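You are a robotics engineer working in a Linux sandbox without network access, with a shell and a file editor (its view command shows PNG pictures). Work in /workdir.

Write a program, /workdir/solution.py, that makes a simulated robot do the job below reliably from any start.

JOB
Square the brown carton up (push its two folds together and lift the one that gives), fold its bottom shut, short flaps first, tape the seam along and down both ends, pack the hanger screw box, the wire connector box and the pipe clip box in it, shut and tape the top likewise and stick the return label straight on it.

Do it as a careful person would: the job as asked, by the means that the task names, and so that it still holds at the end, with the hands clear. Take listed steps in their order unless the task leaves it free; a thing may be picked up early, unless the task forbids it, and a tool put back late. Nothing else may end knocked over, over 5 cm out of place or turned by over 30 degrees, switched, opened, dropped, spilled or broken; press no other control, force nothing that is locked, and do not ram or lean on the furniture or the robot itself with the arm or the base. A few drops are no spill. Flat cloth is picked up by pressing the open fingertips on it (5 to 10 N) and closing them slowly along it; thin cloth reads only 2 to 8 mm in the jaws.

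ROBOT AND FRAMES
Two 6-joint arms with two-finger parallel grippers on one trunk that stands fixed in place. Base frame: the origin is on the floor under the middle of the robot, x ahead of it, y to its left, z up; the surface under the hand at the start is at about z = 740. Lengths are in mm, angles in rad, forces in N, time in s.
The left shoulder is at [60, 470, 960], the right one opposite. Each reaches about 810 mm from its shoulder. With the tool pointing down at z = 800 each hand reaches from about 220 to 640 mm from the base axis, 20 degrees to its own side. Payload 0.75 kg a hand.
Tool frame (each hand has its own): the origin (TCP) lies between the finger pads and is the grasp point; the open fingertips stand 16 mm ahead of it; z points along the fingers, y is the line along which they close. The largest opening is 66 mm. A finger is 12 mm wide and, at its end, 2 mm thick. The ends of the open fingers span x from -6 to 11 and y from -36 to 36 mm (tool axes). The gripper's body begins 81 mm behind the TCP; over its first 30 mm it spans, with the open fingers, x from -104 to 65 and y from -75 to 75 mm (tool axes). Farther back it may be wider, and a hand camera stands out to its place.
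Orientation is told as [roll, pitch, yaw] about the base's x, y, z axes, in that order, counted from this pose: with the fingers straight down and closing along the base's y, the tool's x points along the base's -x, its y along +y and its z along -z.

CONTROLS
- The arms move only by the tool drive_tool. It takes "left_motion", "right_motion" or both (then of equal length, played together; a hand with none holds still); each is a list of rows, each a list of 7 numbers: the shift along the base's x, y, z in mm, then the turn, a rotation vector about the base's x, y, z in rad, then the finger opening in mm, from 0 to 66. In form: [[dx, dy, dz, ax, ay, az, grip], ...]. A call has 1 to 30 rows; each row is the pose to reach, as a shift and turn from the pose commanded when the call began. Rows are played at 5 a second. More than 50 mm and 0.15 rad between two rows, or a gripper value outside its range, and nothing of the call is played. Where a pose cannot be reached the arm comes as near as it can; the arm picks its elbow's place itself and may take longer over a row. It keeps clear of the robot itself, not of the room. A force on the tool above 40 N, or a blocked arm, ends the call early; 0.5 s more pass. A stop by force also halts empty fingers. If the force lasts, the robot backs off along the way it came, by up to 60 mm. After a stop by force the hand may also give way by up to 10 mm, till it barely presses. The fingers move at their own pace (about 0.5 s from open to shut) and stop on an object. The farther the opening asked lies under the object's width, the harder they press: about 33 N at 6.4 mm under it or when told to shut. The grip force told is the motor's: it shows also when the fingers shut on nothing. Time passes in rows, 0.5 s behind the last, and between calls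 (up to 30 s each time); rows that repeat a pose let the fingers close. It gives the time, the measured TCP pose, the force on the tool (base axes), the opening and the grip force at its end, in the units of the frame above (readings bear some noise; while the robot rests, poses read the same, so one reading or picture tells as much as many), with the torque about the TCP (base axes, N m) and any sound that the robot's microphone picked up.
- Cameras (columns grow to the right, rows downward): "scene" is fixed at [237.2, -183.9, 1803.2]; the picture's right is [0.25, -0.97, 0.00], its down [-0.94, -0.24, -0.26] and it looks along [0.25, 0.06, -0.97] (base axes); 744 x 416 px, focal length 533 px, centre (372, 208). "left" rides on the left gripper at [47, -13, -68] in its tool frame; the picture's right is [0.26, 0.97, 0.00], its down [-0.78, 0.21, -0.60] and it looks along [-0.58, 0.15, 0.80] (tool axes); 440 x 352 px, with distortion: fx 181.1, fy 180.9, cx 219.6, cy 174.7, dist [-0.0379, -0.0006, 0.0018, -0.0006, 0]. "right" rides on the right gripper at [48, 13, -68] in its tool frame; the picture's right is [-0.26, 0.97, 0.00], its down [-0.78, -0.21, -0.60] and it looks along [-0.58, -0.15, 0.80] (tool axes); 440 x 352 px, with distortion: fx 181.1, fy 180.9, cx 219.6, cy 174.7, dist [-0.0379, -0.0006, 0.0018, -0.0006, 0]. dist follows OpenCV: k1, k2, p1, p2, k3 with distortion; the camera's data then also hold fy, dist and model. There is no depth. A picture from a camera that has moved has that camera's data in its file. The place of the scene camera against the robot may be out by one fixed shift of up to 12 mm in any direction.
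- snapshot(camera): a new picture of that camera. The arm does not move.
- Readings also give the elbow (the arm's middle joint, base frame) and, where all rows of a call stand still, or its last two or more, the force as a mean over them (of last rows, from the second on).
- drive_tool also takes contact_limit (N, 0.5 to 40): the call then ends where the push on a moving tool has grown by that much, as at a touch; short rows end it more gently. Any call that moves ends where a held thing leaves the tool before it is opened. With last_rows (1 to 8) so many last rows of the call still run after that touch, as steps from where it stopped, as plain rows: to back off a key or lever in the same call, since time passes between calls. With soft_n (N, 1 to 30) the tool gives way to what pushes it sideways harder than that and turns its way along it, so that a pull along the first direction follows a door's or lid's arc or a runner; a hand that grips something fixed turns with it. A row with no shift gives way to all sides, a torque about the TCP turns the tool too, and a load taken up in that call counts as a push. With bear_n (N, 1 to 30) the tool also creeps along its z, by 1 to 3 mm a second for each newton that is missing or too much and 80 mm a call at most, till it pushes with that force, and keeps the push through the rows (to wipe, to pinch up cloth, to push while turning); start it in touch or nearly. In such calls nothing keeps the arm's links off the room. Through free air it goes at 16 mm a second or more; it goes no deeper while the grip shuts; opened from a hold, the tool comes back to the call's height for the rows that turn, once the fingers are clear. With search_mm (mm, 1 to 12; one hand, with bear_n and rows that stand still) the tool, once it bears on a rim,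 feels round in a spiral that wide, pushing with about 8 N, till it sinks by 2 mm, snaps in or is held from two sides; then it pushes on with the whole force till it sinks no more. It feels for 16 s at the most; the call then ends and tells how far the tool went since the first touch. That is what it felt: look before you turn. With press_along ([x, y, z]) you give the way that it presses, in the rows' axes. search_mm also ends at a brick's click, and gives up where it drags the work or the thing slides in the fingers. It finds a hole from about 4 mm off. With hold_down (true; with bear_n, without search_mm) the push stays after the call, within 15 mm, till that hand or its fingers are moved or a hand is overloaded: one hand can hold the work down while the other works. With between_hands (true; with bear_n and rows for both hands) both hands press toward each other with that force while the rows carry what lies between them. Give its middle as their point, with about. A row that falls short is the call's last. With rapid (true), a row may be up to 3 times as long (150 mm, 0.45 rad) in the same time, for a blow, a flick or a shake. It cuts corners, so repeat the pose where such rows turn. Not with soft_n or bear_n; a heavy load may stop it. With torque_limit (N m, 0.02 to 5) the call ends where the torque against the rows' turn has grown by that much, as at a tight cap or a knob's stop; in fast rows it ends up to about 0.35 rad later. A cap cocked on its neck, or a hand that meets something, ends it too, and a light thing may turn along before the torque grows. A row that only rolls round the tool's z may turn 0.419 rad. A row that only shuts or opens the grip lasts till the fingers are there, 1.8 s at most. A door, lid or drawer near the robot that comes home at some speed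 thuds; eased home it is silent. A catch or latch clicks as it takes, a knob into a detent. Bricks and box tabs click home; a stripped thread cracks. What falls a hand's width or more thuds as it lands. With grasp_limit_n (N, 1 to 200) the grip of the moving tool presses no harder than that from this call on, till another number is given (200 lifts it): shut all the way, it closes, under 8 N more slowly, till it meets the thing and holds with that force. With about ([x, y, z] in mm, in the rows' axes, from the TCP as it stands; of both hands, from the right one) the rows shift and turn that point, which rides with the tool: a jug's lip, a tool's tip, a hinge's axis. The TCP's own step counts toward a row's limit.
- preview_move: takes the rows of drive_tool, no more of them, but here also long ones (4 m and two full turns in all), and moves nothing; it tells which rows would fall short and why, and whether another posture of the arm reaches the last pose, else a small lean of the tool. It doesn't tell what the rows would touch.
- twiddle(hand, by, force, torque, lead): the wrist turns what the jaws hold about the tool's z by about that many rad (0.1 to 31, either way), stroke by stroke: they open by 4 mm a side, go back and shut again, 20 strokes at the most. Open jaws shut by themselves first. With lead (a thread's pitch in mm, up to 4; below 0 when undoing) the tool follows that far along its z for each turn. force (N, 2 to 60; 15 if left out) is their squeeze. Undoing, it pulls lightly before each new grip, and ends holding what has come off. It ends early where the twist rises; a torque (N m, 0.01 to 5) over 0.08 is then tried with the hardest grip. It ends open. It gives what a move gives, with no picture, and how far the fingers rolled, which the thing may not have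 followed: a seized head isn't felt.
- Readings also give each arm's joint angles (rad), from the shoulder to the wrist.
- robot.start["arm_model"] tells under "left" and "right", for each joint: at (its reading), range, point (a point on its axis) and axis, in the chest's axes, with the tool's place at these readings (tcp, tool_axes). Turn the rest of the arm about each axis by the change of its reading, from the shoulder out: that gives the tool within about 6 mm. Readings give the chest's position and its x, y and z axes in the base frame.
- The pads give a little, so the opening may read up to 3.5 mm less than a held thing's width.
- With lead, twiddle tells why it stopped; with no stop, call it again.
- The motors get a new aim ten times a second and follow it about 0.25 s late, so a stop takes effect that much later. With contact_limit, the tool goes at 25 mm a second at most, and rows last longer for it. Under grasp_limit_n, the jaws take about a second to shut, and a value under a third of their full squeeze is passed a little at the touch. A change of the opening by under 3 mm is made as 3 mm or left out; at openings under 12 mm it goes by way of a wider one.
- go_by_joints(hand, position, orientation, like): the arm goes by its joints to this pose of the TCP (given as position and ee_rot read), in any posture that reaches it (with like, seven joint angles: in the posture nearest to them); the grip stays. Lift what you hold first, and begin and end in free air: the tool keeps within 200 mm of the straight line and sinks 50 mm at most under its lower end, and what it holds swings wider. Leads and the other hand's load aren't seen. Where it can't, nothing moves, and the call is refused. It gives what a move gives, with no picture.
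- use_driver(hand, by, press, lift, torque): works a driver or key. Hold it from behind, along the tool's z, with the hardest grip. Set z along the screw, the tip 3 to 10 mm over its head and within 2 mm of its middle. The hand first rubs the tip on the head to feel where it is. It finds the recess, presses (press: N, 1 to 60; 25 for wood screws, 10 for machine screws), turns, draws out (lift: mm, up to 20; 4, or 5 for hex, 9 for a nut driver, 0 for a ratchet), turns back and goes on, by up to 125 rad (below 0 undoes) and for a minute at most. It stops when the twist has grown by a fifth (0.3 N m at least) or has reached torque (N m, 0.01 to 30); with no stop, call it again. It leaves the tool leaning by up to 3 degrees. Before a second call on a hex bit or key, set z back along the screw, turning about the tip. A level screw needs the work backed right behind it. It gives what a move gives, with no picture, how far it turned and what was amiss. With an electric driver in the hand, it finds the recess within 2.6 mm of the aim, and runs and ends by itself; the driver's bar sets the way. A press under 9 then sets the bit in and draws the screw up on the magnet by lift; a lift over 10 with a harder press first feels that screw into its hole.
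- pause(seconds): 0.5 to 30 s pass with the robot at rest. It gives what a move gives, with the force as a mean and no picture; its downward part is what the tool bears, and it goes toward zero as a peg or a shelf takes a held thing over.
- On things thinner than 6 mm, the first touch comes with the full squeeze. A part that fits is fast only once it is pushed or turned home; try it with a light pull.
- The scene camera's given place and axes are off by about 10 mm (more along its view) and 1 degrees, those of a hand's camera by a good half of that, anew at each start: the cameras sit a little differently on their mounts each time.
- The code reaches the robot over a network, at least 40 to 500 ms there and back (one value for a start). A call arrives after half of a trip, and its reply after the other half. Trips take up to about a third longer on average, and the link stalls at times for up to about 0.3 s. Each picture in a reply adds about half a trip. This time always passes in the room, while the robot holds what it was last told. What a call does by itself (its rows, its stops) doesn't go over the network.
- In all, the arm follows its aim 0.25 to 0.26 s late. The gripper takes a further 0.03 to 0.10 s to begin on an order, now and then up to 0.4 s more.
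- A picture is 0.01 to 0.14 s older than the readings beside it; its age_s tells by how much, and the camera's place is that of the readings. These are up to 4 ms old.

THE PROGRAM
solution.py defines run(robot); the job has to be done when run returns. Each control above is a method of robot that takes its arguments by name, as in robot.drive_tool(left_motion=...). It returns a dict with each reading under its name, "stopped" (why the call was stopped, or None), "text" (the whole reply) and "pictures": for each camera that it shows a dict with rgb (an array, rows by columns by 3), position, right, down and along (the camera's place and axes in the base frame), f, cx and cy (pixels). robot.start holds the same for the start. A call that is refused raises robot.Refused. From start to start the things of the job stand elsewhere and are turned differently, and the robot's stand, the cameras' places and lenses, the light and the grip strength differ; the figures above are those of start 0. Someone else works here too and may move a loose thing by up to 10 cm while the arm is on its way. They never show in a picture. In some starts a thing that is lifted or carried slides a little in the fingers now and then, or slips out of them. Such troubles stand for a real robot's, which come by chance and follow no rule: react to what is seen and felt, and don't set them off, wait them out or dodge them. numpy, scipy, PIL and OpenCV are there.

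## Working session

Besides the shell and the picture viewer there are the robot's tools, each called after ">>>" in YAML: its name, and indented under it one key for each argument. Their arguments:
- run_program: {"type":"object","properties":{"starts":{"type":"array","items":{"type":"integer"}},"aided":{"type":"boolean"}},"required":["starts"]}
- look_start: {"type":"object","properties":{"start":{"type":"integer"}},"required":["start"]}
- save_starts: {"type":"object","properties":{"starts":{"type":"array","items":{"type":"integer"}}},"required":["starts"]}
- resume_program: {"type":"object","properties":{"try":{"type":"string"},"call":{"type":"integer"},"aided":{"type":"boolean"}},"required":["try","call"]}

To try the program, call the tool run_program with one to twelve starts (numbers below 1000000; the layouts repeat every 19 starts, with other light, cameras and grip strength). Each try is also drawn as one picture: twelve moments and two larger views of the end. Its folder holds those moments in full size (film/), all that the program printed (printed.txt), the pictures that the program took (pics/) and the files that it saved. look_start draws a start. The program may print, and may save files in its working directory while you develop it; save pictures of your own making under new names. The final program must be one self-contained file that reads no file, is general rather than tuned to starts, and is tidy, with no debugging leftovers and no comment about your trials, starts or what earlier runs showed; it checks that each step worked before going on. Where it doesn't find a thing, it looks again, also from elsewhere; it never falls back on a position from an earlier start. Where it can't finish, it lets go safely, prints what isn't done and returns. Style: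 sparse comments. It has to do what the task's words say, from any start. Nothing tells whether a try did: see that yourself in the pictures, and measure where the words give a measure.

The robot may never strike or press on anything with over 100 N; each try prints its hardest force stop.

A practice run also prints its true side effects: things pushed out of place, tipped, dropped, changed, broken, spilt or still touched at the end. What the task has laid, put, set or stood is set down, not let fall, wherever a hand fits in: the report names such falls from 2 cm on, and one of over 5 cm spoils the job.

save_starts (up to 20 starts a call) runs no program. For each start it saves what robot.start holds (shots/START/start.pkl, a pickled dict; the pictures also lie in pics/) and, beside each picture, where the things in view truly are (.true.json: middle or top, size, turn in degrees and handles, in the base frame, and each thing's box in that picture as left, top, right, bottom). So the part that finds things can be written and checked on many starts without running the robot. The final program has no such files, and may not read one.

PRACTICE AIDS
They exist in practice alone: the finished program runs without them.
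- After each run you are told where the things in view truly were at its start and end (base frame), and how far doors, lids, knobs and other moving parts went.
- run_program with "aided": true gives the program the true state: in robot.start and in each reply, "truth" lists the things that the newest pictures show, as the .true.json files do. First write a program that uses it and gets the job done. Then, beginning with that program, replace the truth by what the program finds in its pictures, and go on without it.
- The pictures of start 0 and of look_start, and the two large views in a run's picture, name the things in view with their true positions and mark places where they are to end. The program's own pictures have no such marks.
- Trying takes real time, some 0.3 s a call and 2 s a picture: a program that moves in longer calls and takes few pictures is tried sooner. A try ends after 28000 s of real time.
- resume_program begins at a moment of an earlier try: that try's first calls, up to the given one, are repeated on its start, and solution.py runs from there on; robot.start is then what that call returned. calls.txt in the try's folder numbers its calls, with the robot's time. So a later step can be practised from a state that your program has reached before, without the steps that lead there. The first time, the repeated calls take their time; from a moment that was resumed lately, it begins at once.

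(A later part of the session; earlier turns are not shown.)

```bash
cd /workdir && grep -v '^#' runs/142_start116/log.txt | grep -E "standing|Trouble|==|flap down|straddle|gun off|excess" | sed -n '/== 2 /,$p' | cut -c1-150 | head -110
```

```text
== 2 shut and tape its bottom @call 240 pics 50 clock 433 real 582 cpu 51
  standing (374,-60,875) 91 moved (1,-0) err ? l*1 r*-2 f0 b0 []
excess -0.3 (370,-60,875) 90
  standing (370,-59,875) 92 moved (-4,2) err ? l*93 r*92 f0 b0 []
== long @call 265 pics 52 clock 467 real 627 cpu 54
    flap down 5.8
  standing (370,-51,875) 95 moved (-0,8) err (3,-6,-0) l93/92 r92/92 f0/0 b90/90 [89.7]
    flap down 5.2
    straddle 15.3
  standing (372,-56,875) 93 moved (2,-5) err (1,-9,-1) l93/95 r92/94 f*-5/90 b*88/90 [90.1]
Trouble: a long flap stands up.
  standing (372,-39,875) 94 moved (-0,16) err ? l93 r92 f*102 b*55 [89.7]
excess 23.2 (370,-60,875) 90
    flap down 5.9
    straddle 17.8
  standing (372,-43,875) 94 moved (1,-4) err (2,-8,-1) l93/92 r92/92 f*-7/90 b*91/90 [88.4]
Trouble: a long flap stands up.
  standing (370,-32,875) 95 moved (-2,11) err ? l93 r92 f*99 b*55 [87.7]
excess 30.7 (370,-60,875) 90
    flap down 6.1
    straddle 18.5
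  standing (376,-35,875) 94 moved (6,-3) err (1,-9,-1) l93/92 r92/92 f*-6/90 b*92/90 [87.8]
Trouble: a long flap stands up.
  standing (375,-22,875) 94 moved (-1,12) err ? l93 r92 f*57 b*54 [88.2]
excess 25.6 (370,-60,875) 90
    flap down 6.2
    straddle 17.7
  standing (382,-23,875) 94 moved (6,-0) err (1,-7,-2) l93/92 r92/92 f*90/90 b*90/90 [88.0]
== tape @call 401 pics 60 clock 698 real 939 cpu 62
  standing (383,-23,875) 94 moved (1,0) err (2,-7,-2) l93/92 r92/92 f90/90 b90/90 [88.1]
== strip1 @call 415 pics 65 clock 720 real 978 cpu 64
== pass1 @call 476 pics 100 clock 770 real 1081 cpu 66
== strip2 @call 501 pics 108 clock 808 real 1132 cpu 67
  standing (371,-9,875) 92 moved (-12,14) err (3,-9,-2) l93/92 r92/92 f90/90 b90/90 [88.1]
== pass2 @call 551 pics 133 clock 859 real 1223 cpu 69
== back @call 574 pics 139 clock 893 real 1266 cpu 70
Trouble: the tape gun is not to be seen.
  standing (372,-6,875) 92 moved (1,2) err ? l93 r92 f90 b90 []
excess 17.1 (370,-60,875) 90
  standing (371,-6,875) 92 moved (-1,-0) err ? l93 r92 f90 b90 []
== 3 turn it over @call 604 pics 150 clock 941 real 1317 cpu 74
  standing (373,-6,875) 92 moved (1,0) err ? l93 r92 f90 b90 [88.1]
  standing (373,-1,793) 96 moved (-2,-1) err (1,-6,-1) l0/-0 r0/1 f0/1 b0 [88.1]
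  standing (372,-2,793) 96 moved (-1,-1) err ? l0 r0 f0 b0 []
== 4 open its top @call 624 pics 153 clock 985 real 1377 cpu 77
  standing (372,-2,793) 96 moved (-0,-0) err ? l0 r0 f0 b*-1 []
excess 7.3 (375,0,793) 95
  standing (382,-3,793) 96 moved (10,-1) err ? l0 r0 f0 b*-18 []
== 5 pack the wire connector box @call 646 pics 155 clock 1024 real 1426 cpu 79
  standing (382,-1,793) 96 moved (0,2) err ? l0 r0 f0 b-18 []
excess 14.7 (375,0,793) 95
  standing (382,-1,793) 96 moved (-0,-0) err (1,-7,-1) l0/-0 r0 f0/-1 b-18/-18 [88.1]
== 6 pack the pipe clip box @call 668 pics 158 clock 1060 real 1464 cpu 81
  standing (383,-2,793) 97 moved (1,-0) err ? l0 r0 f0 b-18 []
excess 21.9 (375,0,793) 95
  standing (382,-1,793) 97 moved (-1,1) err (2,-7,-0) l0/-0 r0 f0/-1 b-18/-18 [88.1]
== 7 pack the hanger screw box @call 690 pics 161 clock 1094 real 1501 cpu 84
  standing (384,-2,793) 97 moved (1,-2) err ? l0 r0 f0 b-18 []
excess 25.2 (375,0,793) 95
  standing (383,-0,793) 96 moved (-0,2) err (4,-9,-1) l0/-0 r0 f0 b-18/-18 [88.1]
== 8 shut and tape its top @call 711 pics 164 clock 1127 real 1535 cpu 86
  standing (383,-1,793) 96 moved (-0,-0) err ? l*1 r*-3 f0 b-18 []
excess 20.8 (375,0,793) 95
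  standing (383,3,793) 96 moved (0,4) err (4,-8,-0) l*80/78 r95/98 f0/-1 b-18/-18 [88.1]
Trouble: a short flap stands up.
  standing (384,4,793) 96 moved (0,1) err ? l*81 r*58 f0 b-18 []
excess 25.3 (375,0,793) 95
  standing (382,10,793) 95 moved (-2,6) err (4,-7,-1) l*82/79 r95/98 f0/-1 b-18/-18 [88.1]
Trouble: a short flap stands up.
  standing (383,10,793) 95 moved (1,0) err ? l*84 r*60 f0 b-18 []
excess 18.5 (375,0,793) 95
  standing (381,14,793) 95 moved (-1,4) err (4,-8,-1) l*81/79 r95/98 f0/-1 b-18/-18 [88.1]
Trouble: a short flap stands up.
  standing (381,15,793) 95 moved (-0,1) err ? l*80 r*55 f0 b-18 []
excess 13.8 (375,0,793) 95
  standing (381,19,793) 95 moved (0,4) err (5,-8,-0) l*84/79 r95/98 f0/-1 b-18/-18 [88.1]
== long @call 808 pics 172 clock 1282 real 1756 cpu 94
    flap down 4.6
  standing (388,14,793) 93 moved (7,-4) err (2,-9,-0) l84/90 r95/94 f90/90 b-18/-17 [87.7]
    flap down 3.9
    straddle 13.2
  standing (389,15,793) 92 moved (1,1) err (3,-9,-1) l84/90 r95/90 f*91/90 b*95/90 [87.8]
== tape @call 851 pics 174 clock 1355 real 1876 cpu 96
Trouble: the tape gun is not to be seen.
  standing (388,16,793) 92 moved (-1,1) err ? l84 r95 f*89 b*54 []
excess 57.5 (375,0,793) 95
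    flap down 4.0
    straddle 13.1
  standing (389,14,793) 92 moved (0,-2) err (2,-10,-1) l84/90 r95/90 f*93/90 b*92/90 [87.8]
== tape @call 888 pics 180 clock 1415 real 1961 cpu 100
Trouble: the tape gun is not to be seen.
  standing (389,17,793) 92 moved (-0,3) err ? l84 r95 f*92 b*53 []
excess 59.7 (375,0,793) 95
    flap down 4.3
    straddle 16.6
  standing (389,14,793) 92 moved (-0,-3) err (2,-10,-1) l84/90 r95/90 f*89/90 b*89/90 [87.8]
== tape @call 925 pics 186 clock 1476 real 2051 cpu 104
Trouble: the tape gun is not to be seen.
  standing (389,16,793) 92 moved (-0,2) err ? l84 r95 f*91 b*54 []
excess 60.7 (375,0,793) 95
    flap down 4.0
    straddle 18.8
  standing (388,14,793) 92 moved (-1,-3) err (1,-11,-2) l84/90 r95/90 f*90/90 b*90/90 [87.9]
== tape @call 962 pics 192 clock 1537 real 2140 cpu 108
Trouble: the tape gun is not to be seen.
  standing (389,15,793) 92 moved (2,2) err ? l84 r95 f*90 b*53 []
excess 64.6 (375,0,793) 95
    flap down 4.1
    straddle 16.9
  standing (389,15,793) 93 moved (-1,-1) err (2,-10,-1) l84/90 r95/90 f*90/90 b*94/90 [87.9]
```

```bash
cd /workdir && sed -n '/== 1 /,$p' runs/142_start121/log.txt | cut -c1-210 | awk '!/^#/ || /!!/ || NR>95' | head -100
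```

```text
== 1 square the carton up @call 110 pics 29 clock 250 real 319 cpu 32
  lying (486,-387,744) 109 ang 3 [2.0] err (-5,-0,1)
flat [60011, 4567, 1115]
  lying (488,-393,744) 108 ang 3 [2.0] err (-3,-6,0)
  lying (541,-371,744) 91 ang 3 [2.0] err (-7,-2,-1)
  lying (547,-373,744) 91 ang 3 [2.0] err (-8,-2,1)
DRAG 95 (548,-377,744) 90
  lying (546,-375,744) 92 ang 3 [2.0] err (-6,-1,1)
flat [103726, 1230, 1382, 1382]
  lying (545,-376,744) 92 ang 3 [2.0] err (-7,-2,1)
  lying (346,-318,744) 91 ang 2 [2.0] err (-5,-1,1)
  lying (335,-311,744) 93 ang 2 [2.0] err (-5,-5,-0)
DRAG -10 (335,-310,0) 91.6
  lying (329,-304,744) 95 ang 1 [2.0] err (-5,0,1)
flat [1283, 1055]
  lying (329,-309,744) 95 ang 0 [2.0] err (-5,-4,1)
  lying (329,-308,744) 95 ang 0 [2.0] err (-5,-4,-0)
  lying (327,-313,744) 94 ang 0 [2.0] err (-5,-5,-1)
  lying (327,-313,744) 95 ang 0 [2.0] err (-5,-6,-0)
DRAG -10 (330,-310,0) 91.2
  lying (326,-309,744) 96 ang 0 [2.0] err (-5,0,1)
flat [1756, 1139]
  lying (326,-314,744) 95 ang 0 [2.0] err (-5,-5,-0)
  lying (331,-312,744) 93 ang 0 [2.0] err (-4,-4,0)
DRAG -10 (335,-310,0) 91.8
  lying (332,-306,744) 94 ang 0 [2.0] err (-3,1,1)
flat [959, 1131]
  lying (330,-308,744) 93 ang 0 [2.0] err (-5,-1,0)
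     [-73.2   0.5 163.6] [143.9  11.6  23. ]
     [-51.1   1.2 154.5] [142.8   8.9  23.3]
     [-36.3   0.5 148.9] [146.1  16.5  23.6]
     133.6 133.8 [-13.8  -1.4 124.5]
     133.8 134 [-13.9  -1.3 124.4]
     134 118 [-33.7  -5.8 137.6]
     118 102 [-56.8  -6.  153.6]
  lying (332,-348,744) 91 ang 93 [93.9] err (-7,1,-1)
lifting (315,-343,847) (315,-343,847) 737.9 18.8
base {'left': (300, False), 'right': (120, False)}
#196 L(310,-161,864) lag(-18,-14,3) F(-4,9,5) g60 R(319,-516,876) lag(9,-17,3) F(1,-0,3) g60
#197 L(311,-167,834) lag(1,-6,13) F(-5,10,6) g60 R(318,-512,847) lag(2,-2,-1) F(-3,3,6) g60
#198 L(311,-175,845) lag(2,-5,15) F(-4,11,7) g60 R(319,-513,846) lag(1,-2,1) F(-4,3,4) g60
#199 L(313,-195,848) lag(1,-4,12) F(-6,13,5) g60 R(318,-495,843) lag(2,-0,4) F(3,-3,-5) g60
#200 L(328,-207,849) lag(-15,8,11) F(-8,25,8) g60 R(318,-488,843) lag(2,-7,4) F(5,-15,-6) g60 bear10
#201 L(329,-207,849) lag(-16,8,11) F(-8,25,8) g60 R(318,-488,843) lag(2,-6,4) F(4,-15,-7) g60 bear10
span 249.2 [array([119.5,  16.7,   2.1]), array([-129.1,    0.3,   -4.2])]
#202 L(330,-208,849) lag(-17,6,23) F(2,7,-8) g61 R(319,-489,867) lag(-1,6,5) F(6,-20,-7) g60 bear10
#203 L(335,-207,850) lag(-22,4,71) F(0,0,1) g60 R(319,-487,888) lag(-1,4,5) F(1,-1,-1) g60 bear10 !!stopped in row 6 (left hand): the force on the tool passed its limit a
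#204 L(363,-210,865) lag(-27,3,40) F(4,6,-13) g59 R(320,-482,932) lag(-2,-5,4) F(3,-16,-4) g61 bear10
#205 L(341,-233,889) lag(-5,25,72) F(14,-27,-27) g60 R(319,-462,980) lag(-1,-25,6) F(5,-5,-6) g60 bear10
#206 L(341,-233,891) lag(-20,171,93) F(-4,11,4) g60 R(319,-459,980) lag(14,118,7) F(-4,3,1) g60 bear10 !!stopped in row 2 (left hand): the force on the tool passed its limit a
#207 L(353,-163,904) lag(-33,101,79) F(-7,12,5) g60 R(324,-389,978) lag(7,48,10) F(-4,3,2) g60 bear10 !!stopped in row 13 (left hand): the force on the tool passed its limit 
Trouble: the carton slipped from the hands.

#208 L(350,-146,997) lag(5,7,17) F(7,-11,-5) g60 R(324,-412,1007) lag(-2,-2,4) F(1,1,-6) g60
#209 L(290,465,1097) lag(13,11,2) F(6,-0,3) g60 R(260,-570,1091) lag(-8,15,-6) F(4,-2,2) g60
  lying (345,-315,744) 81 ang 90 [77.3] err (-12,-38,0)
lifting (328,-313,847) (328,-313,847) 723.2 13.1
base {'left': (300, False), 'right': (120, False)}
#213 L(352,-136,866) lag(-13,-12,0) F(-8,9,6) g60 R(302,-486,877) lag(9,-17,1) F(0,-1,3) g60
#214 L(354,-140,835) lag(-0,-4,12) F(-7,10,6) g60 R(300,-479,848) lag(2,-1,-2) F(-3,2,5) g60
#215 L(356,-145,845) lag(-1,-5,14) F(-7,10,5) g60 R(301,-481,845) lag(2,-1,1) F(-3,2,4) g60
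#216 L(352,-164,848) lag(-0,-5,11) F(-8,13,6) g60 R(306,-463,844) lag(1,1,2) F(1,-3,-2) g60
#217 L(370,-174,850) lag(-18,5,8) F(-10,23,9) g60 R(308,-448,844) lag(-1,-13,2) F(2,-12,-6) g60 bear10
#218 L(370,-174,850) lag(-19,5,9) F(-7,23,8) g61 R(309,-448,844) lag(-2,-13,2) F(2,-13,-7) g60 bear10 {'left hand out of reach, approached as far as the arm can': 'row 4 (row 4: joint 2 at its end (1 is at the 
span 249.4 [array([127.5,  20.4,   3.1]), array([-121.2,    2.8,   -2.8])]
#219 L(377,-173,851) lag(-26,-1,21) F(-1,17,-3) g60 R(311,-447,867) lag(-5,-3,6) F(1,-15,-8) g60 bear10
#220 L(383,-173,851) lag(-32,-1,68) F(23,-15,-29) g60 R(314,-444,889) lag(-7,-7,4) F(-0,-20,-6) g60 bear10
#221 L(414,-172,871) lag(-62,-2,103) F(5,4,-12) g59 R(320,-435,931) lag(-15,-15,9) F(1,-13,-5) g60 bear10
#222 L(437,-175,907) lag(-85,0,123) F(15,-0,-18) g58 R(324,-425,982) lag(-19,-25,9) F(-1,-16,-1) g61 bear10
#223 L(437,-173,904) lag(-97,128,81) F(-10,13,3) g60 R(323,-423,983) lag(2,98,5) F(-3,3,0) g60 bear10 !!stopped in row 2 (left hand): the force on the tool passed its limit a
#224 L(334,-127,989) lag(3,82,-6) F(8,-10,-6) g60 R(331,-250,978) lag(-6,-74,10) F(-1,-0,4) g60 bear10
#225 L(336,-145,1000) lag(7,98,-13) F(-6,12,2) g60 R(327,-229,975) lag(-5,-96,12) F(7,-1,-7) g60 bear10
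Trouble: the carton slipped from the hands.

#226 L(338,-125,996) lag(-0,5,14) F(9,-12,-5) g60 R(326,-253,1009) lag(-3,-1,3) F(5,1,-5) g60
#227 L(292,467,1097) lag(13,11,4) F(7,-0,3) g60 R(262,-568,1092) lag(-15,13,-9) F(3,-2,-1) g60
  lying (342,-324,744) 57 ang 102 [101.9] err (-6,-1,0)
lifting (340,-296,847) (296,-173,847) 620.6 -27.9
base {'left': (270, False), 'right': (120, False)}
#231 L(394,-92,932) lag(-23,-20,-64) F(-11,11,6) g60 R(246,-468,950) lag(6,4,-79) F(4,-3,12) g60 {'left hand out of reach, approached as far as the arm can': 'row 18 (row 18: joint 2 at its end (1 is at the sho
Trouble: an arm was stopped on its way.

#232 L(408,-74,985) lag(1,2,26) F(13,-12,-6) g60 R(232,-486,1006) lag(-2,-1,7) F(2,0,-6) g60
#233 L(291,466,1094) lag(9,18,5) F(8,-0,4) g60 R(258,-567,1084) lag(-3,16,3) F(2,-1,-2) g60
  lying (342,-323,744) 57 ang 99 [98.3] err (-7,-1,-0)
lifting (337,-300,847) (314,-172,847) 628.9 -35.7
base {'left': (270, False), 'right': (120, False)}
#237 L(387,-97,926) lag(-19,-19,-59) F(-2,2,6) g60 R(241,-472,955) lag(8,4,-84) F(1,-2,8) g60 {'left hand out of reach, approached as far as the arm can': 'row 18 (row 18: joint 2 at its end (1 is at the should
Trouble: an arm was stopped on its way.

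#238 L(403,-80,982) lag(-1,3,29) F(12,-12,-6) g60 R(225,-490,1006) lag(-1,-1,7) F(1,1,-6) g60
#239 L(295,469,1089) lag(5,15,9) F(7,0,2) g60 R(260,-568,1080) lag(-4,17,8) F(1,-0,-2) g60
  lying (343,-323,744) 57 ang 97 [96.2] err (-7,-0,-0)
lifting (336,-303,847) (313,-175,847) 631.7 -38.1
base {'left': (270, False), 'right': (120, False)}
#243 L(382,-100,925) lag(-17,-17,-57) F(0,2,6) g60 R(243,-477,950) lag(4,6,-79) F(0,-2,11) g60 {'left hand out of reach, approached as far as the arm can': 'row 18 (row 18: joint 2 at its end (1 is at the shoul
Trouble: an arm was stopped on its way.

#244 L(397,-83,981) lag(0,3,30) F(6,-6,-5) g60 R(224,-493,1004) lag(2,-3,9) F(1,1,-6) g60
#245 L(297,470,1089) lag(3,14,10) F(7,1,3) g60 R(255,-566,1082) lag(1,16,6) F(2,-1,-1) g60
```

```bash
cd /workdir; ls; wc -l src/*.py; cat cfg.py; cat cfg_full.py
```

```text
__pycache__
aid.py
aided.py
build.py
cfg.py
cfg_full.py
cfg_pre.py
dev.py
ed.py
ends.py
fake.py
final_a.py
last.sh
lg.sh
lgs.sh
lib.py
lk.py
maps.py
mont.py
old
pics
pv.py
resume.txt
rng.sh
runs
shots
slides.py
sm.sh
solution.py
src
src_bak_0300
src_bak_0540
src_bak_0700
src_bak_1530
src_bak_1800
src_bak_2100
src_bak_2330
start0
strips.py
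stub_solution.py
t1.py
t2.py
t3.py
t4.py
tape.sh
tbox.py
tbp.py
tcal.py
tcal2.py
tcal3.py
tcarry.py
tdepth.py
tdraw.py
tedge.py
tf.py
tfin.py
tfit.py
tflap.py
tgrip.py
tgun.py
tl.py
tlay.py
tls.py
tmarg.py
tplan.py
tsmall.py
tsnd.py
tsq.py
tt.py
ttape.py
twall.py
twall2.py
twhere.py
v
wall.py
wallpics.py
   301 src/a_base.py
   155 src/b_world.py
   544 src/c_core.py
   194 src/c_eyes.py
  1108 src/d_steps.py
     9 src/e_run.py
  2311 total
exec(open('/workdir/aided.py').read())
def views_of(self, spot, hand):
    R = aim(self.carton.az + 90 + 90 * SIDE[hand], 30)
    self.jaws[hand] = 66
    self.travel({hand: (spot - 160 * R[:, 2], R)})
    yield self.view(hand)
    log('SCENE FALLBACK')
    yield self.view('scene')
Aided.views_of=views_of
def main(s):
    s.watch=1
    whole(s,int(s.stepname[0]) if s.stepname[:1].isdigit() else 0)
exec(open('/workdir/aided.py').read())
def main(s):
    s.watch=1
    whole(s,int(s.stepname[0]) if s.stepname[:1].isdigit() else 0)
```

```bash
cd /workdir; cat src/d_steps.py | head -520
```

```text
# ---------------------------------------------------------------- the job

LEAN, LEVER = {'left': 11, 'right': 25}, {'left': 199, 'right': 241}
GRIP_DEPTH = 6
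PACKING = {'wire connector box': dict(e=-55, slide=25, on=0, tilt=13, ahead=-22),
           'pipe clip box': dict(e=8, slide=34, on=0, tilt=8, ahead=0),
           'hanger screw box': dict(e=-45, slide=0, on=40, tilt=13, ahead=-13)}


class Job(Eyes):
    def __init__(self, robot):
        super().__init__(robot)
        self.load, self.gun_place, self.gun_lost = {}, None, False
        self.label_hold, self.label_laid = None, False
        self.tolerated = self.tapings = self.attempt = 0
        self.flaps_taped = False

    def withdraw(self, **ways):
        """Take hands off the work and out of the picture."""
        self.sync(*ways)
        self.go({h: within_reach(h, self.cmd[h][0] + by, self.cmd[h][1]) for h, by in ways.items()}, step=25)
        self.home(*ways)

    def persist(self, step, *args):
        """Every step begins with a look, so after a mishap the hands let go and it is done again."""
        for self.attempt in range(8):
            try:
                if self.attempt:
                    self.release()
                step(*args)
                return True
            except Exception as trouble:
                print(f'Trouble: {trouble}.')
                log('' if isinstance(trouble, Failed) else __import__('traceback').format_exc()[-700:])
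        return False

    def give_up(self):
        """Let go of everything; what cannot be put back in its place is set down where it is."""
        if not self.persist(self.release):
            for hand in self.load:
                self.press(hand, 8, tries=8)
                self.grip(hand, 66)
                self.shift(hand, 100 * Z)

    def holds(self, hand):
        return self.jaws[hand] == 0 and self.opening(hand) > 12

    def check_load(self):
        for hand, thing in self.load.items():
            if not self.holds(hand):
                raise Failed(f'the {thing} slipped from the fingers')

    def release(self):
        """Take the hands off the work, and set down what they carry."""
        self.sync(*HANDS)
        self.load = {h: thing for h, thing in self.load.items() if self.holds(h)}
        empty = [h for h in HANDS if h not in self.load]
        for h in empty:
            if self.jaws[h] + 1.5 < self.opening(h):
                self.grip(h, min(66, self.opening(h) + 25))
        for h in self.load:
            self.lift(h, max(130, ON_BOTTOM + 230 - self.pose(h)[0][2]))
        if empty:
            self.withdraw(**{h: max(0, 1010 - self.tip(h)[2]) * Z - 25 * level(self.pose(h)[1][:, 2], 0) for h in empty})
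        for h, thing in list(self.load.items()):
            if thing in BOXES:
                self.put_box(h, thing, self.free_spot(thing, lambda box: self.parking(box) + norm(box.c - SHOULDER[h]) * (h == 'right')))
            else:
                self.put_gun_back()
            self.home(h)

    def obstacles(self, *but):
        return [self.feeder, *gun_parts(self.gun)] + [box for name, box in self.boxes.items() if name not in but]

    # ---- boxes

    def box_grasp(self, hand, name, packing=False, box=None):
        """The most upright reachable grasp across a box that keeps clear of the other things, or the one for packing."""
        box, others, best = box or self.boxes[name], self.obstacles(name), None
        tilts, leans, ahead = (0, 10, -10, 20, -20, 30, -30, 38, -38), (0, 6, -6, 12, -12), 0
        if packing:
            tilts, leans, ahead = [PACKING[name]['tilt']], [0], PACKING[name]['ahead']
        if packing or self.carton.c[2] == ON_BOTTOM:
            k = self.places['top']
            others.append(Thing(k.at(0, 15), k.az, (LENGTH + 8 + packing, WIDTH + 38 + packing, 190)))
        for half, tilt, lean in itertools.product((0, 180), tilts, leans):
            p = level(box.c + ahead * heading(box.az + half), TABLE + box.size[2] - GRIP_DEPTH)
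            R = aim(box.az + half, tilt) @ turn(X, lean)
            if reaches(hand, p, R) and reaches(hand, p + 70 * Z, R):
                gap = hand_gap(p, R, others)
                cost = (abs(tilt) + 3 * abs(lean) + 4 * abs(joints(hand, p, R)[5]) + 8 * max(0, 4 - gap)
                        + max(0, stretch(hand, p, R) - 560))
                if (best is None or cost < best[0]) and gap > (0 if packing else -2):
                    best = cost, (p, R)

    def pick_box(self, hand, name, packing=0):
        """Lift a box; gives the height of the tool over its underside, or None if this hand cannot take it."""
        for _ in range(5):
            self.jaws[hand] = 66
            grasp = self.box_grasp(hand, name, packing)
            if grasp is None:
                return None
            p, R = grasp
            self.travel({hand: [within_reach(hand, p + 170 * Z, R, 575), (p - 72 * R[:, 2], R)]})
            if not self.see_box(hand, name):
                continue
            grasp = self.box_grasp(hand, name, packing)
            if grasp is None or norm(grasp[0] - p) > 25 or norm(rotvec(grasp[1] @ R.T)) > .5:
                self.shift(hand, 100 * Z)
                continue
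            p, R = grasp
            self.go({hand: (p + 28 * Z + self.cmd[hand][0] - self.pose(hand)[0], R)}, step=20)
            self.settle({hand: (p + 28 * Z, R)}, 1.5)
            if self.shift(hand, -28 * Z, step=10, contact_limit=18):
                self.settle({hand: (p, R)}, 4, 1)
                self.grip(hand, 0, 20, 5)
                height = self.pose(hand)[0][2] - TABLE
                if self.opening(hand) > BOXES[name][1] - 9 and self.lift(hand, 80) and self.holds(hand):
                    self.load[hand] = name
                    return height
                if self.holds(hand):
                    self.go({hand: (p, R)}, step=10)
                self.grip(hand, 66)
            self.lift(hand, 100)

    def put_box(self, hand, name, place):
        size = BOXES[name]
        R = self.cmd[hand][1]
        turns = [turn(Z, wrap(place.az - self.boxes[name].az + half)) @ R for half in (0, 180)]
        p = level(place.c, TABLE + size[2] - GRIP_DEPTH)
        R = min(turns, key=lambda R: 9 * (not reaches(hand, p, R)) + abs(joints(hand, p, R)[5]) + max(0, stretch(hand, p, R) - 555) / 10)
        height = TABLE + 190 if self.carton.c[2] < ON_BOTTOM else ON_BOTTOM + 230
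        self.travel({hand: [within_reach(hand, level(self.cmd[hand][0], height), self.cmd[hand][1], 525),
                            within_reach(hand, level(p, height - 6), R, 570)]})
        self.go({hand: [within_reach(hand, p + up * Z, R, 590) for up in (90, 20)]}, step=25)
        self.settle({hand: (p + 14 * Z, R)}, 4, 1)
        self.shift(hand, (p[2] - 2 - self.pose(hand)[0][2]) * Z, step=7)
        self.check_load()
        self.grip(hand, 66)
        del self.load[hand]
        self.shift(hand, 60 * Z)
        self.lift(hand, 60)
        self.boxes[name] = Thing(level(place.c, TABLE), place.az, size)

    def free_spot(self, name, cost, awkward=lambda box: 0):
        """The cheapest place for a box with room for the fingers round it."""
        edge, left_edge = self.edges
        spots = [Thing((x, y, TABLE), az, BOXES[name]) for x in np.arange(max(edge, 230) + 40, 640, 15)
                 for y in np.arange(left_edge - 42, -150, -15) for az in (0, 90)]
        best = None
        for score, box in sorted(((cost(box), box) for box in spots), key=lambda pair: pair[0]):
            if best and score > best[0]:
                break
            rim = box.outline()
            if rim[:, 0].min() > edge + 12 and rim[:, 1].max() < left_edge - 12:
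                fingers = np.array([box.at(e, f) for e in (-25, 25) for f in (-48, 48)])
                score += 4 * max(0, 20 - min(t.distance(np.r_[rim, fingers]).min() for t in self.obstacles(name))) ** 2
                if best is None or score < best[0]:
                    score += awkward(box)
                if best is None or score < best[0]:
                    best = score, box
        return best[1]

    def work_gap(self, box):
        points = outlines([box])
        return min(zone_gaps(k.c[None], k.az, STAGES[stage]['free'], points)[0] for stage, k in self.places.items())

    def parking(self, box):
        lane = zone_gaps(self.places['top'].c[None], self.places['top'].az, [(0, 330, -70, 70, 0)], outlines([box]))[0]
        far = max(0, norm(box.c[:2] - SHOULDER['left'][:2]) - 550)
        return max(0, 45 - self.work_gap(box)) ** 2 + .3 * norm(box.c[:2] - (470, 330)) + .2 * box.az + np.clip(20 - lane, 0, 60) + 2 * far

    def footprint(self):
        k = self.carton
        return Thing(k.at(-83), k.az, (408, 274, 9)) if k.c[2] < ON_BOTTOM else Thing(k.c, k.az, (LENGTH + 8, WIDTH + 8, 190))

    def shove(self, name):
        """Drag a hemmed-in box by its top to where the fingers fit round it."""
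        box, others = self.boxes[name], self.obstacles(name) + [self.footprint()]
        ways = sorted(itertools.product(range(30, 160, 20), range(0, 360, 15)), key=lambda way: way[0] * (1 + abs(sin(way[1]))))
        touches = [(*tip_at(box.at(e, z=box.size[2]), aim(box.az + side, tilt)), 24 if e or side % 180 == 0 else 44)
                   for e in (0, -22, 22) for tilt in (0, 15, 30, -15, 45) for side in (90, -90, 0, 180)]
        touches = [touch for touch in touches if hand_gap(*touch[:2], others) > 3]
        for (distance, az), hand in itertools.product(ways, HANDS):
            way = distance * heading(box.az + az)
            places = [Thing(box.c + t * way, box.az, box.size) for t in (.3, .6, .8, 1)]
            if any(t.gap(place) < min(8, t.gap(box) - 1) for t in others for place in places) or not self.on_table(places[-1].c - (60, -70, 0)):
                continue
            touch = next(((p, R, width) for p, R, width in touches if (p + TIP * R[:, 2] - box.c) @ way > -1
                          and reaches(hand, p, R, 580) and reaches(hand, p + way, R, 580) and hand_gap(p + way, R, others) > 3), None)
            if touch and all(self.box_grasp(hand, name, box=place) for place in places[2:]):
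                break
        else:
            raise Failed(f'the {name} is hemmed in')
        p, R, self.jaws[hand] = touch
        self.travel({hand: (p + 130 * Z, R)})
        self.land(hand, p + 12 * Z, R)
        self.press(hand, 4)
        for _ in range(2):
            self.shift(hand, level(p + way - self.pose(hand)[0], 0), step=12, bear_n=6, press_along=[0, 0, -1])
        self.withdraw(**{hand: 110 * Z})
        self.see_boxes(name)

    def park(self, name):
        """Stand a box where the left hand can pack it from, to the left of all work on the carton."""
        def handover(box):
            return max(norm(box.c[:2] - SHOULDER[h][:2]) for h in HANDS) + .2 * (90 - box.az) + 9 * max(0, gap - carton.distance(box.outline()).min())

        def awkward(box):
            grasp = self.box_grasp('left', name, 50, box)
            return .5 * max(0, stretch('left', *grasp) - 560) ** 2 if grasp else 600

        carton = self.footprint()
        gap = 20 + carton.size[2] / 2.5
        if not any(self.box_grasp(h, name) for h in HANDS):
            self.shove(name)
        if not self.pick_box('left', name):
            self.home('left')
            if not self.pick_box('right', name):
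                raise Failed(f'the {name} could not be picked up')
            self.put_box('right', name, self.free_spot(name, handover))
            self.home('right')
            if not self.pick_box('left', name):
                raise Failed(f'the {name} could not be picked up')
        self.put_box('left', name, self.free_spot(name, self.parking, awkward))

    def make_room(self):
        """Where the tape gun cramps the flat carton, it is slid aside until it is needed."""
        aside = Thing(self.gun.c - 90 * Y, self.gun.az, GUN)
        now, then = (plan_place(STAGES['square'], [self.feeder, *gun_parts(gun)], self.edges, self.carton)[0] for gun in (self.gun, aside))
        log('room', now, then)
        if now > then + 350 and not self.gun_place:
            self.gun_place = self.gun
            self.slide_gun(aside)
            self.home('right')

    def clear_table(self):
        self.survey()
        self.make_room()
        self.places = {stage: plan_place(STAGES[stage], self.obstacles(*BOXES), self.edges, self.carton)[1] for stage in STAGES}
        for name in sorted(BOXES, key=lambda name: -self.boxes[name].c[1]):
            if self.work_gap(self.boxes[name]) < 30 or not self.box_grasp('left', name, 40):
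                self.park(name)
        self.home('left')

    # ---- squaring

    def drag_flat(self, k, goal, e):
        """Slide the flat carton with the right fingertips at e along it."""
        az = azimuth((k.at(e) + goal.at(e)) / 2 - SHOULDER['right']) + (k.az - goal.az) / 2
        p, R = tip_at(level(k.at(e, 5), TABLE + 8 + WIDTH * sin(self.wall_angle)), aim(az, 12))
        self.jaws['right'] = 66
        self.travel({'right': [(p + 130 * Z, R), (p + 15 * Z, R)]})
        self.expect_lying(k, 25)
        self.press('right', 5)
        for _ in range(3):
            k, tip, (p, R) = self.carton, self.tip('right'), self.cmd['right']
            way, swing = level(goal.at(*k.local(tip)) - tip, 0), goal.az - k.az
            if norm(way) < 6 and abs(swing) < 3:
                break
            bend = X * way[0] if way[0] < 0 else Y * way[1]
            self.go({'right': [within_reach('right', p + bend, turn(Z, swing / 2) @ R), within_reach('right', p + way, turn(Z, swing) @ R)]},
                    step=18, swing=.06, bear_n=10, press_along=[0, 0, -1])
            self.carton = Thing(level(goal.c + self.tip('right') - tip - way, k.c[2]), goal.az)
            self.see_lying(False)
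        log('DRAG', e, I(goal.c), goal.az)
        self.withdraw(right=120 * Z)

    def better_place(self, k, gain):
        """Where the flat carton is easier to open by that much, and the spot to drag it by; drawn aside by one end, it turns about the other."""
        scene = STAGES['square'], self.obstacles(), self.edges, k

        def cost(place):
            return place_costs(*scene, level(place.c, 0)[None], place.az)[0]

        def room(place):
            return zone_gaps(place.c[None], place.az, [(-287, 121, -137, 137, 0)], outlines(self.obstacles()))[0]

        least, goal = plan_place(*scene, turns=k.az + vec(-4, 0, 4))
        plans = [(cost(k), None), (1.2 * least + gain, (goal, -10))]
        least, goal = plan_place(*scene)
        for e, pivot in (95, -196), (-196, 95):
            place = Thing(k.at(pivot) - pivot * heading(goal.az), goal.az)
            if room(place) > min(8, room(k)) and max(self.edges[0] + 40, ROBOT_FRONT + 130) < place.at(e)[0] < FAR_LIMIT - 130:
                plans.append((1.3 * least + 2 * gain + cost(place) / 1e4, (place, e)))
        log('flat', [round(c) for c, _ in plans])
        return min(plans, key=lambda plan: plan[0])[1]

    def stops(self, k):
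        """Poses of the left fingertips against the left fold, and higher up, where the wall can lean over them."""
        def poses(skew, roll):
            return [tip_at(level(k.at(LENGTH / 2 + 19), TABLE + up), aim(k.az + 180 + skew, tilt, roll))
                    for up, tilt in ((0, 45), (45, 66), (150, 45))]

        def awkward(way):
            rolls = [joints('left', *pose)[5] for pose in poses(*way)]
            cost = abs(way[0]) + 200 * (np.ptp(rolls) > 3.2) + 200 * max(0, max(np.abs(rolls)) - 2.6)
            return cost + sum(max(0, 25 - hand_gap(*pose, self.obstacles() + [PLATFORM])) + max(0, stretch('left', *pose) - 570)
                              + 200 * (not reaches('left', *pose, 606)) for pose in poses(*way))

        return poses(*min(itertools.product((0, 12, 24, -12), (-90, 90)), key=awkward))[:2]

    def expect_lying(self, k, tolerance):
        if norm(self.see_lying(False).c - k.c) > tolerance:
            raise Failed('the carton was moved')

    def lift_fold(self, k, angle, stop, force):
        """Push the folds together and lift the right one until the walls stand upright."""
        flat = angle < 20
        self.jaws.update(left=0, right=66)
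        hinge = level(k.at(-LENGTH / 2 + 15 * (not flat)), TABLE + 4)
        goals = {'left': stop,
                 'right': tip_at(level(k.at(-LENGTH / 2 - WIDTH - 22), TABLE), aim(k.az, 42)) if flat
                 else self.on_wall(hinge - 15 * k.e, angle, WIDTH + 15)}
        self.travel({h: [(p + 150 * Z, R), (p + 30 * Z, R)] for h, (p, R) in goals.items()})
        self.settle({h: (p + 15 * Z, R) for h, (p, R) in goals.items()}, 4)
        self.expect_lying(k, 12)
        self.press('left', 6)
        if flat:
            self.press('right', 3)
            start = self.pose('right')
            self.shift('right', 60 * k.e + 5 * Z, step=6, bear_n=1, press_along=[0, 0, -1])
            self.press('right', force, k.e, tries=7)
            for _ in range(3):
                self.shift('right', 20 * Z, step=10, bear_n=force, press_along=list(k.e))
            tip = self.tip('right')
            angle = np.degrees(np.arcsin(np.clip((tip[2] - TABLE - 4) / (WIDTH + 6), 0, 1)))
            hinge = level(tip + (WIDTH + 6) * cos(angle) * k.e, TABLE + 4)
        else:
            start = self.pose('right')
            self.press('right', 5, cos(angle) * k.e - sin(angle) * Z)
        for a in np.linspace(angle, 92, 6)[1:]:
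            radius = norm(k.local(self.tip('right'))[::2] - k.local(hinge)[::2])
            if not 135 < radius < 192:
                self.go({'right': start}, step=12)
                raise Failed('the fold did not give')
            self.go({'right': self.on_wall(hinge, a, np.clip(radius, 155, 180))}, step=12, bear_n=7,
                    press_along=list(cos(a) * k.e - sin(a) * Z))

    def on_wall(self, hinge, angle, radius):
        k = self.carton
        return tip_at(hinge + radius * (sin(angle) * Z - cos(angle) * k.e), aim(k.az, np.interp(angle, (20, 90), (42, 20))))

    def overbend(self, R):
        """Lean the walls far past upright, as the creases spring back: the right fingertips push on until they slide onto the top."""
        k, lag = self.carton, level(self.cmd['left'][0] - self.pose('left')[0], 0)
        self.wall_angle = 90
        self.go({'left': tip_at(self.tip('left') + lag + 52 * Z, R)}, step=10)
        for gap, height in (222, 166), (194, 159), (160, 159):
            ahead = (self.tip('left') - self.tip('right')) @ k.e - gap
            self.shift('right', np.clip(ahead, 0, 45) * k.e + (TABLE + height - self.tip('right')[2]) * Z, step=7)
            log('    ', k.local(self.tip('right')), k.local(self.tip('left')))
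        self.press('right', 8, tries=1, hold_down=True)
        self.withdraw(left=100 * k.e + 110 * Z)
        self.sync('right')
        last = 180 - np.degrees(np.arcsin(np.clip((self.tip('right')[2] - TABLE - 8) / WIDTH, .7, 1)))
        for a, force in ((last + 134) / 2, 13), (134, 10), (118, 3), (102, 1):
            way = (WIDTH + 5) * ((sin(a) - sin(last)) * Z - (cos(a) - cos(last)) * k.e)
            self.shift('right', way * (1 if a > last else (.5, .5, 1)), step=10, bear_n=force, press_along=[0, 0, -1])
            log('    ', last, a, k.local(self.tip('right')))
            if a == 134:
                self.press('right', 12, tries=1)
                self.wait(1)
            last = a
        self.withdraw(right=100 * Z - 25 * k.e)

    def square(self):
        force = 11
        for attempt in range(8):
            k = self.see_lying()
            if self.wall_angle > 74:
                return
            move = attempt < 5 and self.better_place(k, 80 * (1 + attempt) if self.wall_angle < 20 else 2000)
            if move:
                self.drag_flat(k, *move)
            else:
                low, high = self.stops(k)
                self.lift_fold(k, self.wall_angle, low, force)
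                self.overbend(high[1])
                force = min(force + 4, 20)
        raise Failed('the carton would not square up')

    # ---- carrying

    def lifting_spot(self, k):
        """Stretched out, the left arm cannot lift the lying carton: the place to slide it to first."""
        centres = np.array([k.c + d * heading(a) for d in range(0, 140, 10) for a in range(60, 150, 10)])
        zones, points = [(-126, 126, -122, 180, 0), (0, 330, -85, 105, 45)], outlines(self.obstacles())
        gap = np.min([zone_gaps(k.c + t * (centres - k.c), k.az, zones, points) for t in (.5, 1)], 0)
        reach = np.linalg.norm((centres + LENGTH / 2 * k.e - SHOULDER['left'])[:, :2], axis=1)
        cost = (np.maximum(0, reach - 640) + 4 * np.maximum(0, 22 - gap) + .1 * np.linalg.norm(centres - k.c, axis=1)
                + 2 * np.maximum(0, max(ROBOT_FRONT + 110, self.edges[0] + 13) - centres[:, 0]))
        log('lifting', I(k.c), I(centres[cost.argmin()]), reach[cost.argmin()], gap[cost.argmin()])
        return centres[cost.argmin()]

    def carry(self, hold, goal, roll, place):
        """Take the carton between the fingertips at hold, roll it about its length and stand it at place."""
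        top = max(hold.c[2], goal.c[2]) + 95
        spot = self.lifting_spot(hold) if roll == 90 else hold.c
        # Squeezing, the arms give way forward; and the carton comes down well clear of what stands behind its place.
        goal = Thing(goal.c - (11 if roll < 180 else 17) * X, goal.az)
        clear = goal.c - np.clip(45 - zone_gaps(place.c[None], place.az, [FOOT], outlines([self.feeder]))[0], 0, 32) * X
        middle = level((spot + clear) / 2 - 8 * X, top)
        over = [(level(spot, top), hold.az, 0)]
        over += [(middle, (hold.az + goal.az) / 2, t) for t in np.linspace(0, 1, 2 + int(roll // 45))]
        down = [(c, goal.az, 1) for c in (level(clear, top), clear + 34 * Z, goal.c + 24 * Z, goal.c + 18 * Z)]

        def grasp(h, style, c, az, t, gap=0):
            twist, steep = style
            tilt = np.interp(c[2] if roll else hold.c[2], (811, 823, 845), (72, 76, 90))
            if steep:
                tilt = min(tilt, np.interp(c[2] if roll else 0, (top - 70, top), (58, 90)))
            R = aim(az + 90 + 90 * SIDE[h], tilt, twist - SIDE[h] * roll * t)
            return tip_at(c + SIDE[h] * (LENGTH / 2 + CARD + gap) * heading(az), R)

        def strain(h, style):
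            ends = [[(k.c + up * Z, k.az, t, gap) for up, gap in ((150, 60), (30, 60), (0, 30), (0, 0))] for t, k in enumerate((hold, goal))]
            poses = [grasp(h, style, *s) for s in ends[0] + over * (roll > 0) + ends[1][::-1]]
            q = np.array([joints(h, *pose)[5] for pose in poses])
            gap = min(hand_gap(*pose, self.obstacles() + [TOP] + [PLATFORM] * (not roll)) for pose in poses)
            wrist = abs(q).max() + 40 * max(0, abs(q).max() - 2.75) + 4 * abs(np.diff(q)).max() + (not roll) * style[0] / 70
            return wrist + .1 * max(0, 35 - gap) + .4 * max(0, 20 - gap) + 3 * style[1]

        def span():
            return norm(self.tip('left') - self.tip('right'))

        def squeeze(ways, force=10, **options):
            done = self.go(ways, bear_n=force * (1 if self.boxes else 1.5), between_hands=True, **options)
            if span() < LENGTH - 25:
                raise Failed('the carton slipped from the hands')
            return done

        def follow(stations, step):
            for _ in range(3):
                ways = {h: [grasp(h, base[h], *station) for station in stations] for h in HANDS}
                if squeeze(ways, step=step):
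                    return
                stations = stations[np.argmin([row_count(self.cmd['left'], pose, 5, .03) for pose in ways['left']]):]

        # Until it is taped the carton shears between two points, so open fingers lie along its walls; they also steer it best.
        loose = roll < 180
        twists = [a for a in range(0, 360, 15) if not loose or abs(sin(a - roll)) < .55] if roll else [0, 180]
        base = {h: min(itertools.product(twists, (False, roll != 90)), key=lambda style: strain(h, style)) for h in HANDS}
        log('base', base)
        self.jaws.update(left=60 * loose, right=60 * loose)
        first = {h: grasp(h, base[h], hold.c - 5 * Z * (not loose), hold.az, 0, 24 + 6 * loose) for h in HANDS}
        self.travel({h: [grasp(h, base[h], hold.c + 150 * Z, hold.az, 0, 60), grasp(h, base[h], hold.c + 30 * Z, hold.az, 0, 35)]
                     for h in HANDS})
        self.go(first, step=15)
        self.settle(first, 5)
        self.go({h: (self.cmd[h][0] - SIDE[h] * 20 * hold.e, self.cmd[h][1]) for h in HANDS}, step=6)
        for _ in range(4):
            before = span()
            squeeze(dict(self.cmd), rest=7)
            if before - span() < 2:
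                break
        log('span', span(), [hold.local(self.tip(h)) for h in HANDS])
        for h in HANDS:
            self.cmd[h] = grasp(h, base[h], hold.c, hold.az, 0)[0], self.cmd[h][1]
        if roll:
            follow([(spot + 10 * Z, hold.az, 0), (spot + 25 * Z, hold.az, 0)], 6)
            # A stretched arm trails as it rises, which would shear the open carton.
            for height in np.linspace(spot[2] + 45, top, 3) if loose else ():
                squeeze({h: (self.cmd[h][0] + np.clip(height + 5 * SIDE[h] - self.tip(h)[2], 0, 55) * Z, self.cmd[h][1]) for h in HANDS}, step=9)
            follow(over[loose:], 9)
            self.flaps = dict.fromkeys(FLAPS, 0)
        self.carton = place
        follow(down if roll else [(goal.c + 8 * Z, goal.az, 1)], 10)
        along = -np.mean([goal.local(self.tip(h))[0] for h in HANDS])
        drop = np.mean([self.tip(h)[2] for h in HANDS]) - goal.c[2] + 6
        squeeze({h: [(self.cmd[h][0] + along * goal.e - t * drop * Z, self.cmd[h][1]) for t in (.3, 1)] for h in HANDS}, 8, step=6)
        for _ in range(2):
            k = self.see_standing(hidden=True)
            if norm(k.c - place.c) < 10 and abs(k.az - place.az) < 4 or max(abs(k.local(self.tip(h))[1]) for h in HANDS) > 40:
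                break
            squeeze({h: (self.cmd[h][0] + place.at(SIDE[h] * LENGTH / 2) - k.at(SIDE[h] * LENGTH / 2), self.cmd[h][1])
                     for h in HANDS}, 8, step=5)
        squeeze(dict(self.cmd), 3, rest=3)
        # The lag of each arm is let out first, or the hand that leaves last would push the carton on.
        rest = {h: (level(self.pose(h)[0], self.cmd[h][0][2]), self.cmd[h][1]) for h in HANDS}
        self.go({h: [(p, R), (p + SIDE[h] * 50 * goal.e, R)] for h, (p, R) in rest.items()}, step=10)
        self.withdraw(**{h: SIDE[h] * 20 * goal.e + 160 * Z for h in HANDS})

    def place_for(self, height):
        place = plan_place(STAGES['bottom' if height == ON_FLAPS else 'top'], self.obstacles(), self.edges, self.carton)[1]
        return Thing(level(place.c, height), place.az)

    def stand_up(self):
        if self.carton.c[2] != ON_FLAPS:
            self.square()
            k, place = self.carton, self.place_for(ON_FLAPS)
            self.carry(Thing(k.at(-103 / np.tan(np.radians(self.wall_angle)), -17, 103), k.az), Thing(place.at(0, 18, 17), place.az), 90, place)
        self.see_standing()

    def turn_over(self):
        if self.carton.c[2] != ON_BOTTOM:
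            k, place = self.see_standing(), self.place_for(ON_BOTTOM)
            self.carry(Thing(k.at(z=-18), k.az), Thing(place.at(z=18), place.az), 180, place)
        self.see_standing()

    def slide(self, place):
        k, up = self.carton, 30 if self.carton.c[2] == ON_BOTTOM else 17
        place = Thing(level(place.c, k.c[2]), place.az)
        self.carry(Thing(k.at(z=up), k.az), Thing(place.at(z=up), place.az), 0, place)
        log('SLIDE from', I(k.c), round(k.az), 'to', I(place.c), place.az)
        return self.see_standing()

    def line_up(self, *free):
        """Look at the standing carton and slide it back if it has left its place."""
        def excess(k):
            scene = STAGES['bottom' if k.c[2] == ON_FLAPS else 'top'], self.obstacles(), self.edges, k
            return place_costs(*scene, level(k.c, 0)[None], k.az)[0] - plan_place(*scene)[0] + (k.az - place.az) ** 2

        k = self.see_standing(*free)
        place = self.place_for(k.c[2])
        log('excess', excess(k), I(place.c), place.az)
        if excess(k) > self.tolerated + 250:
            k = self.slide(place)
            self.tolerated = min(excess(k), 300)
```

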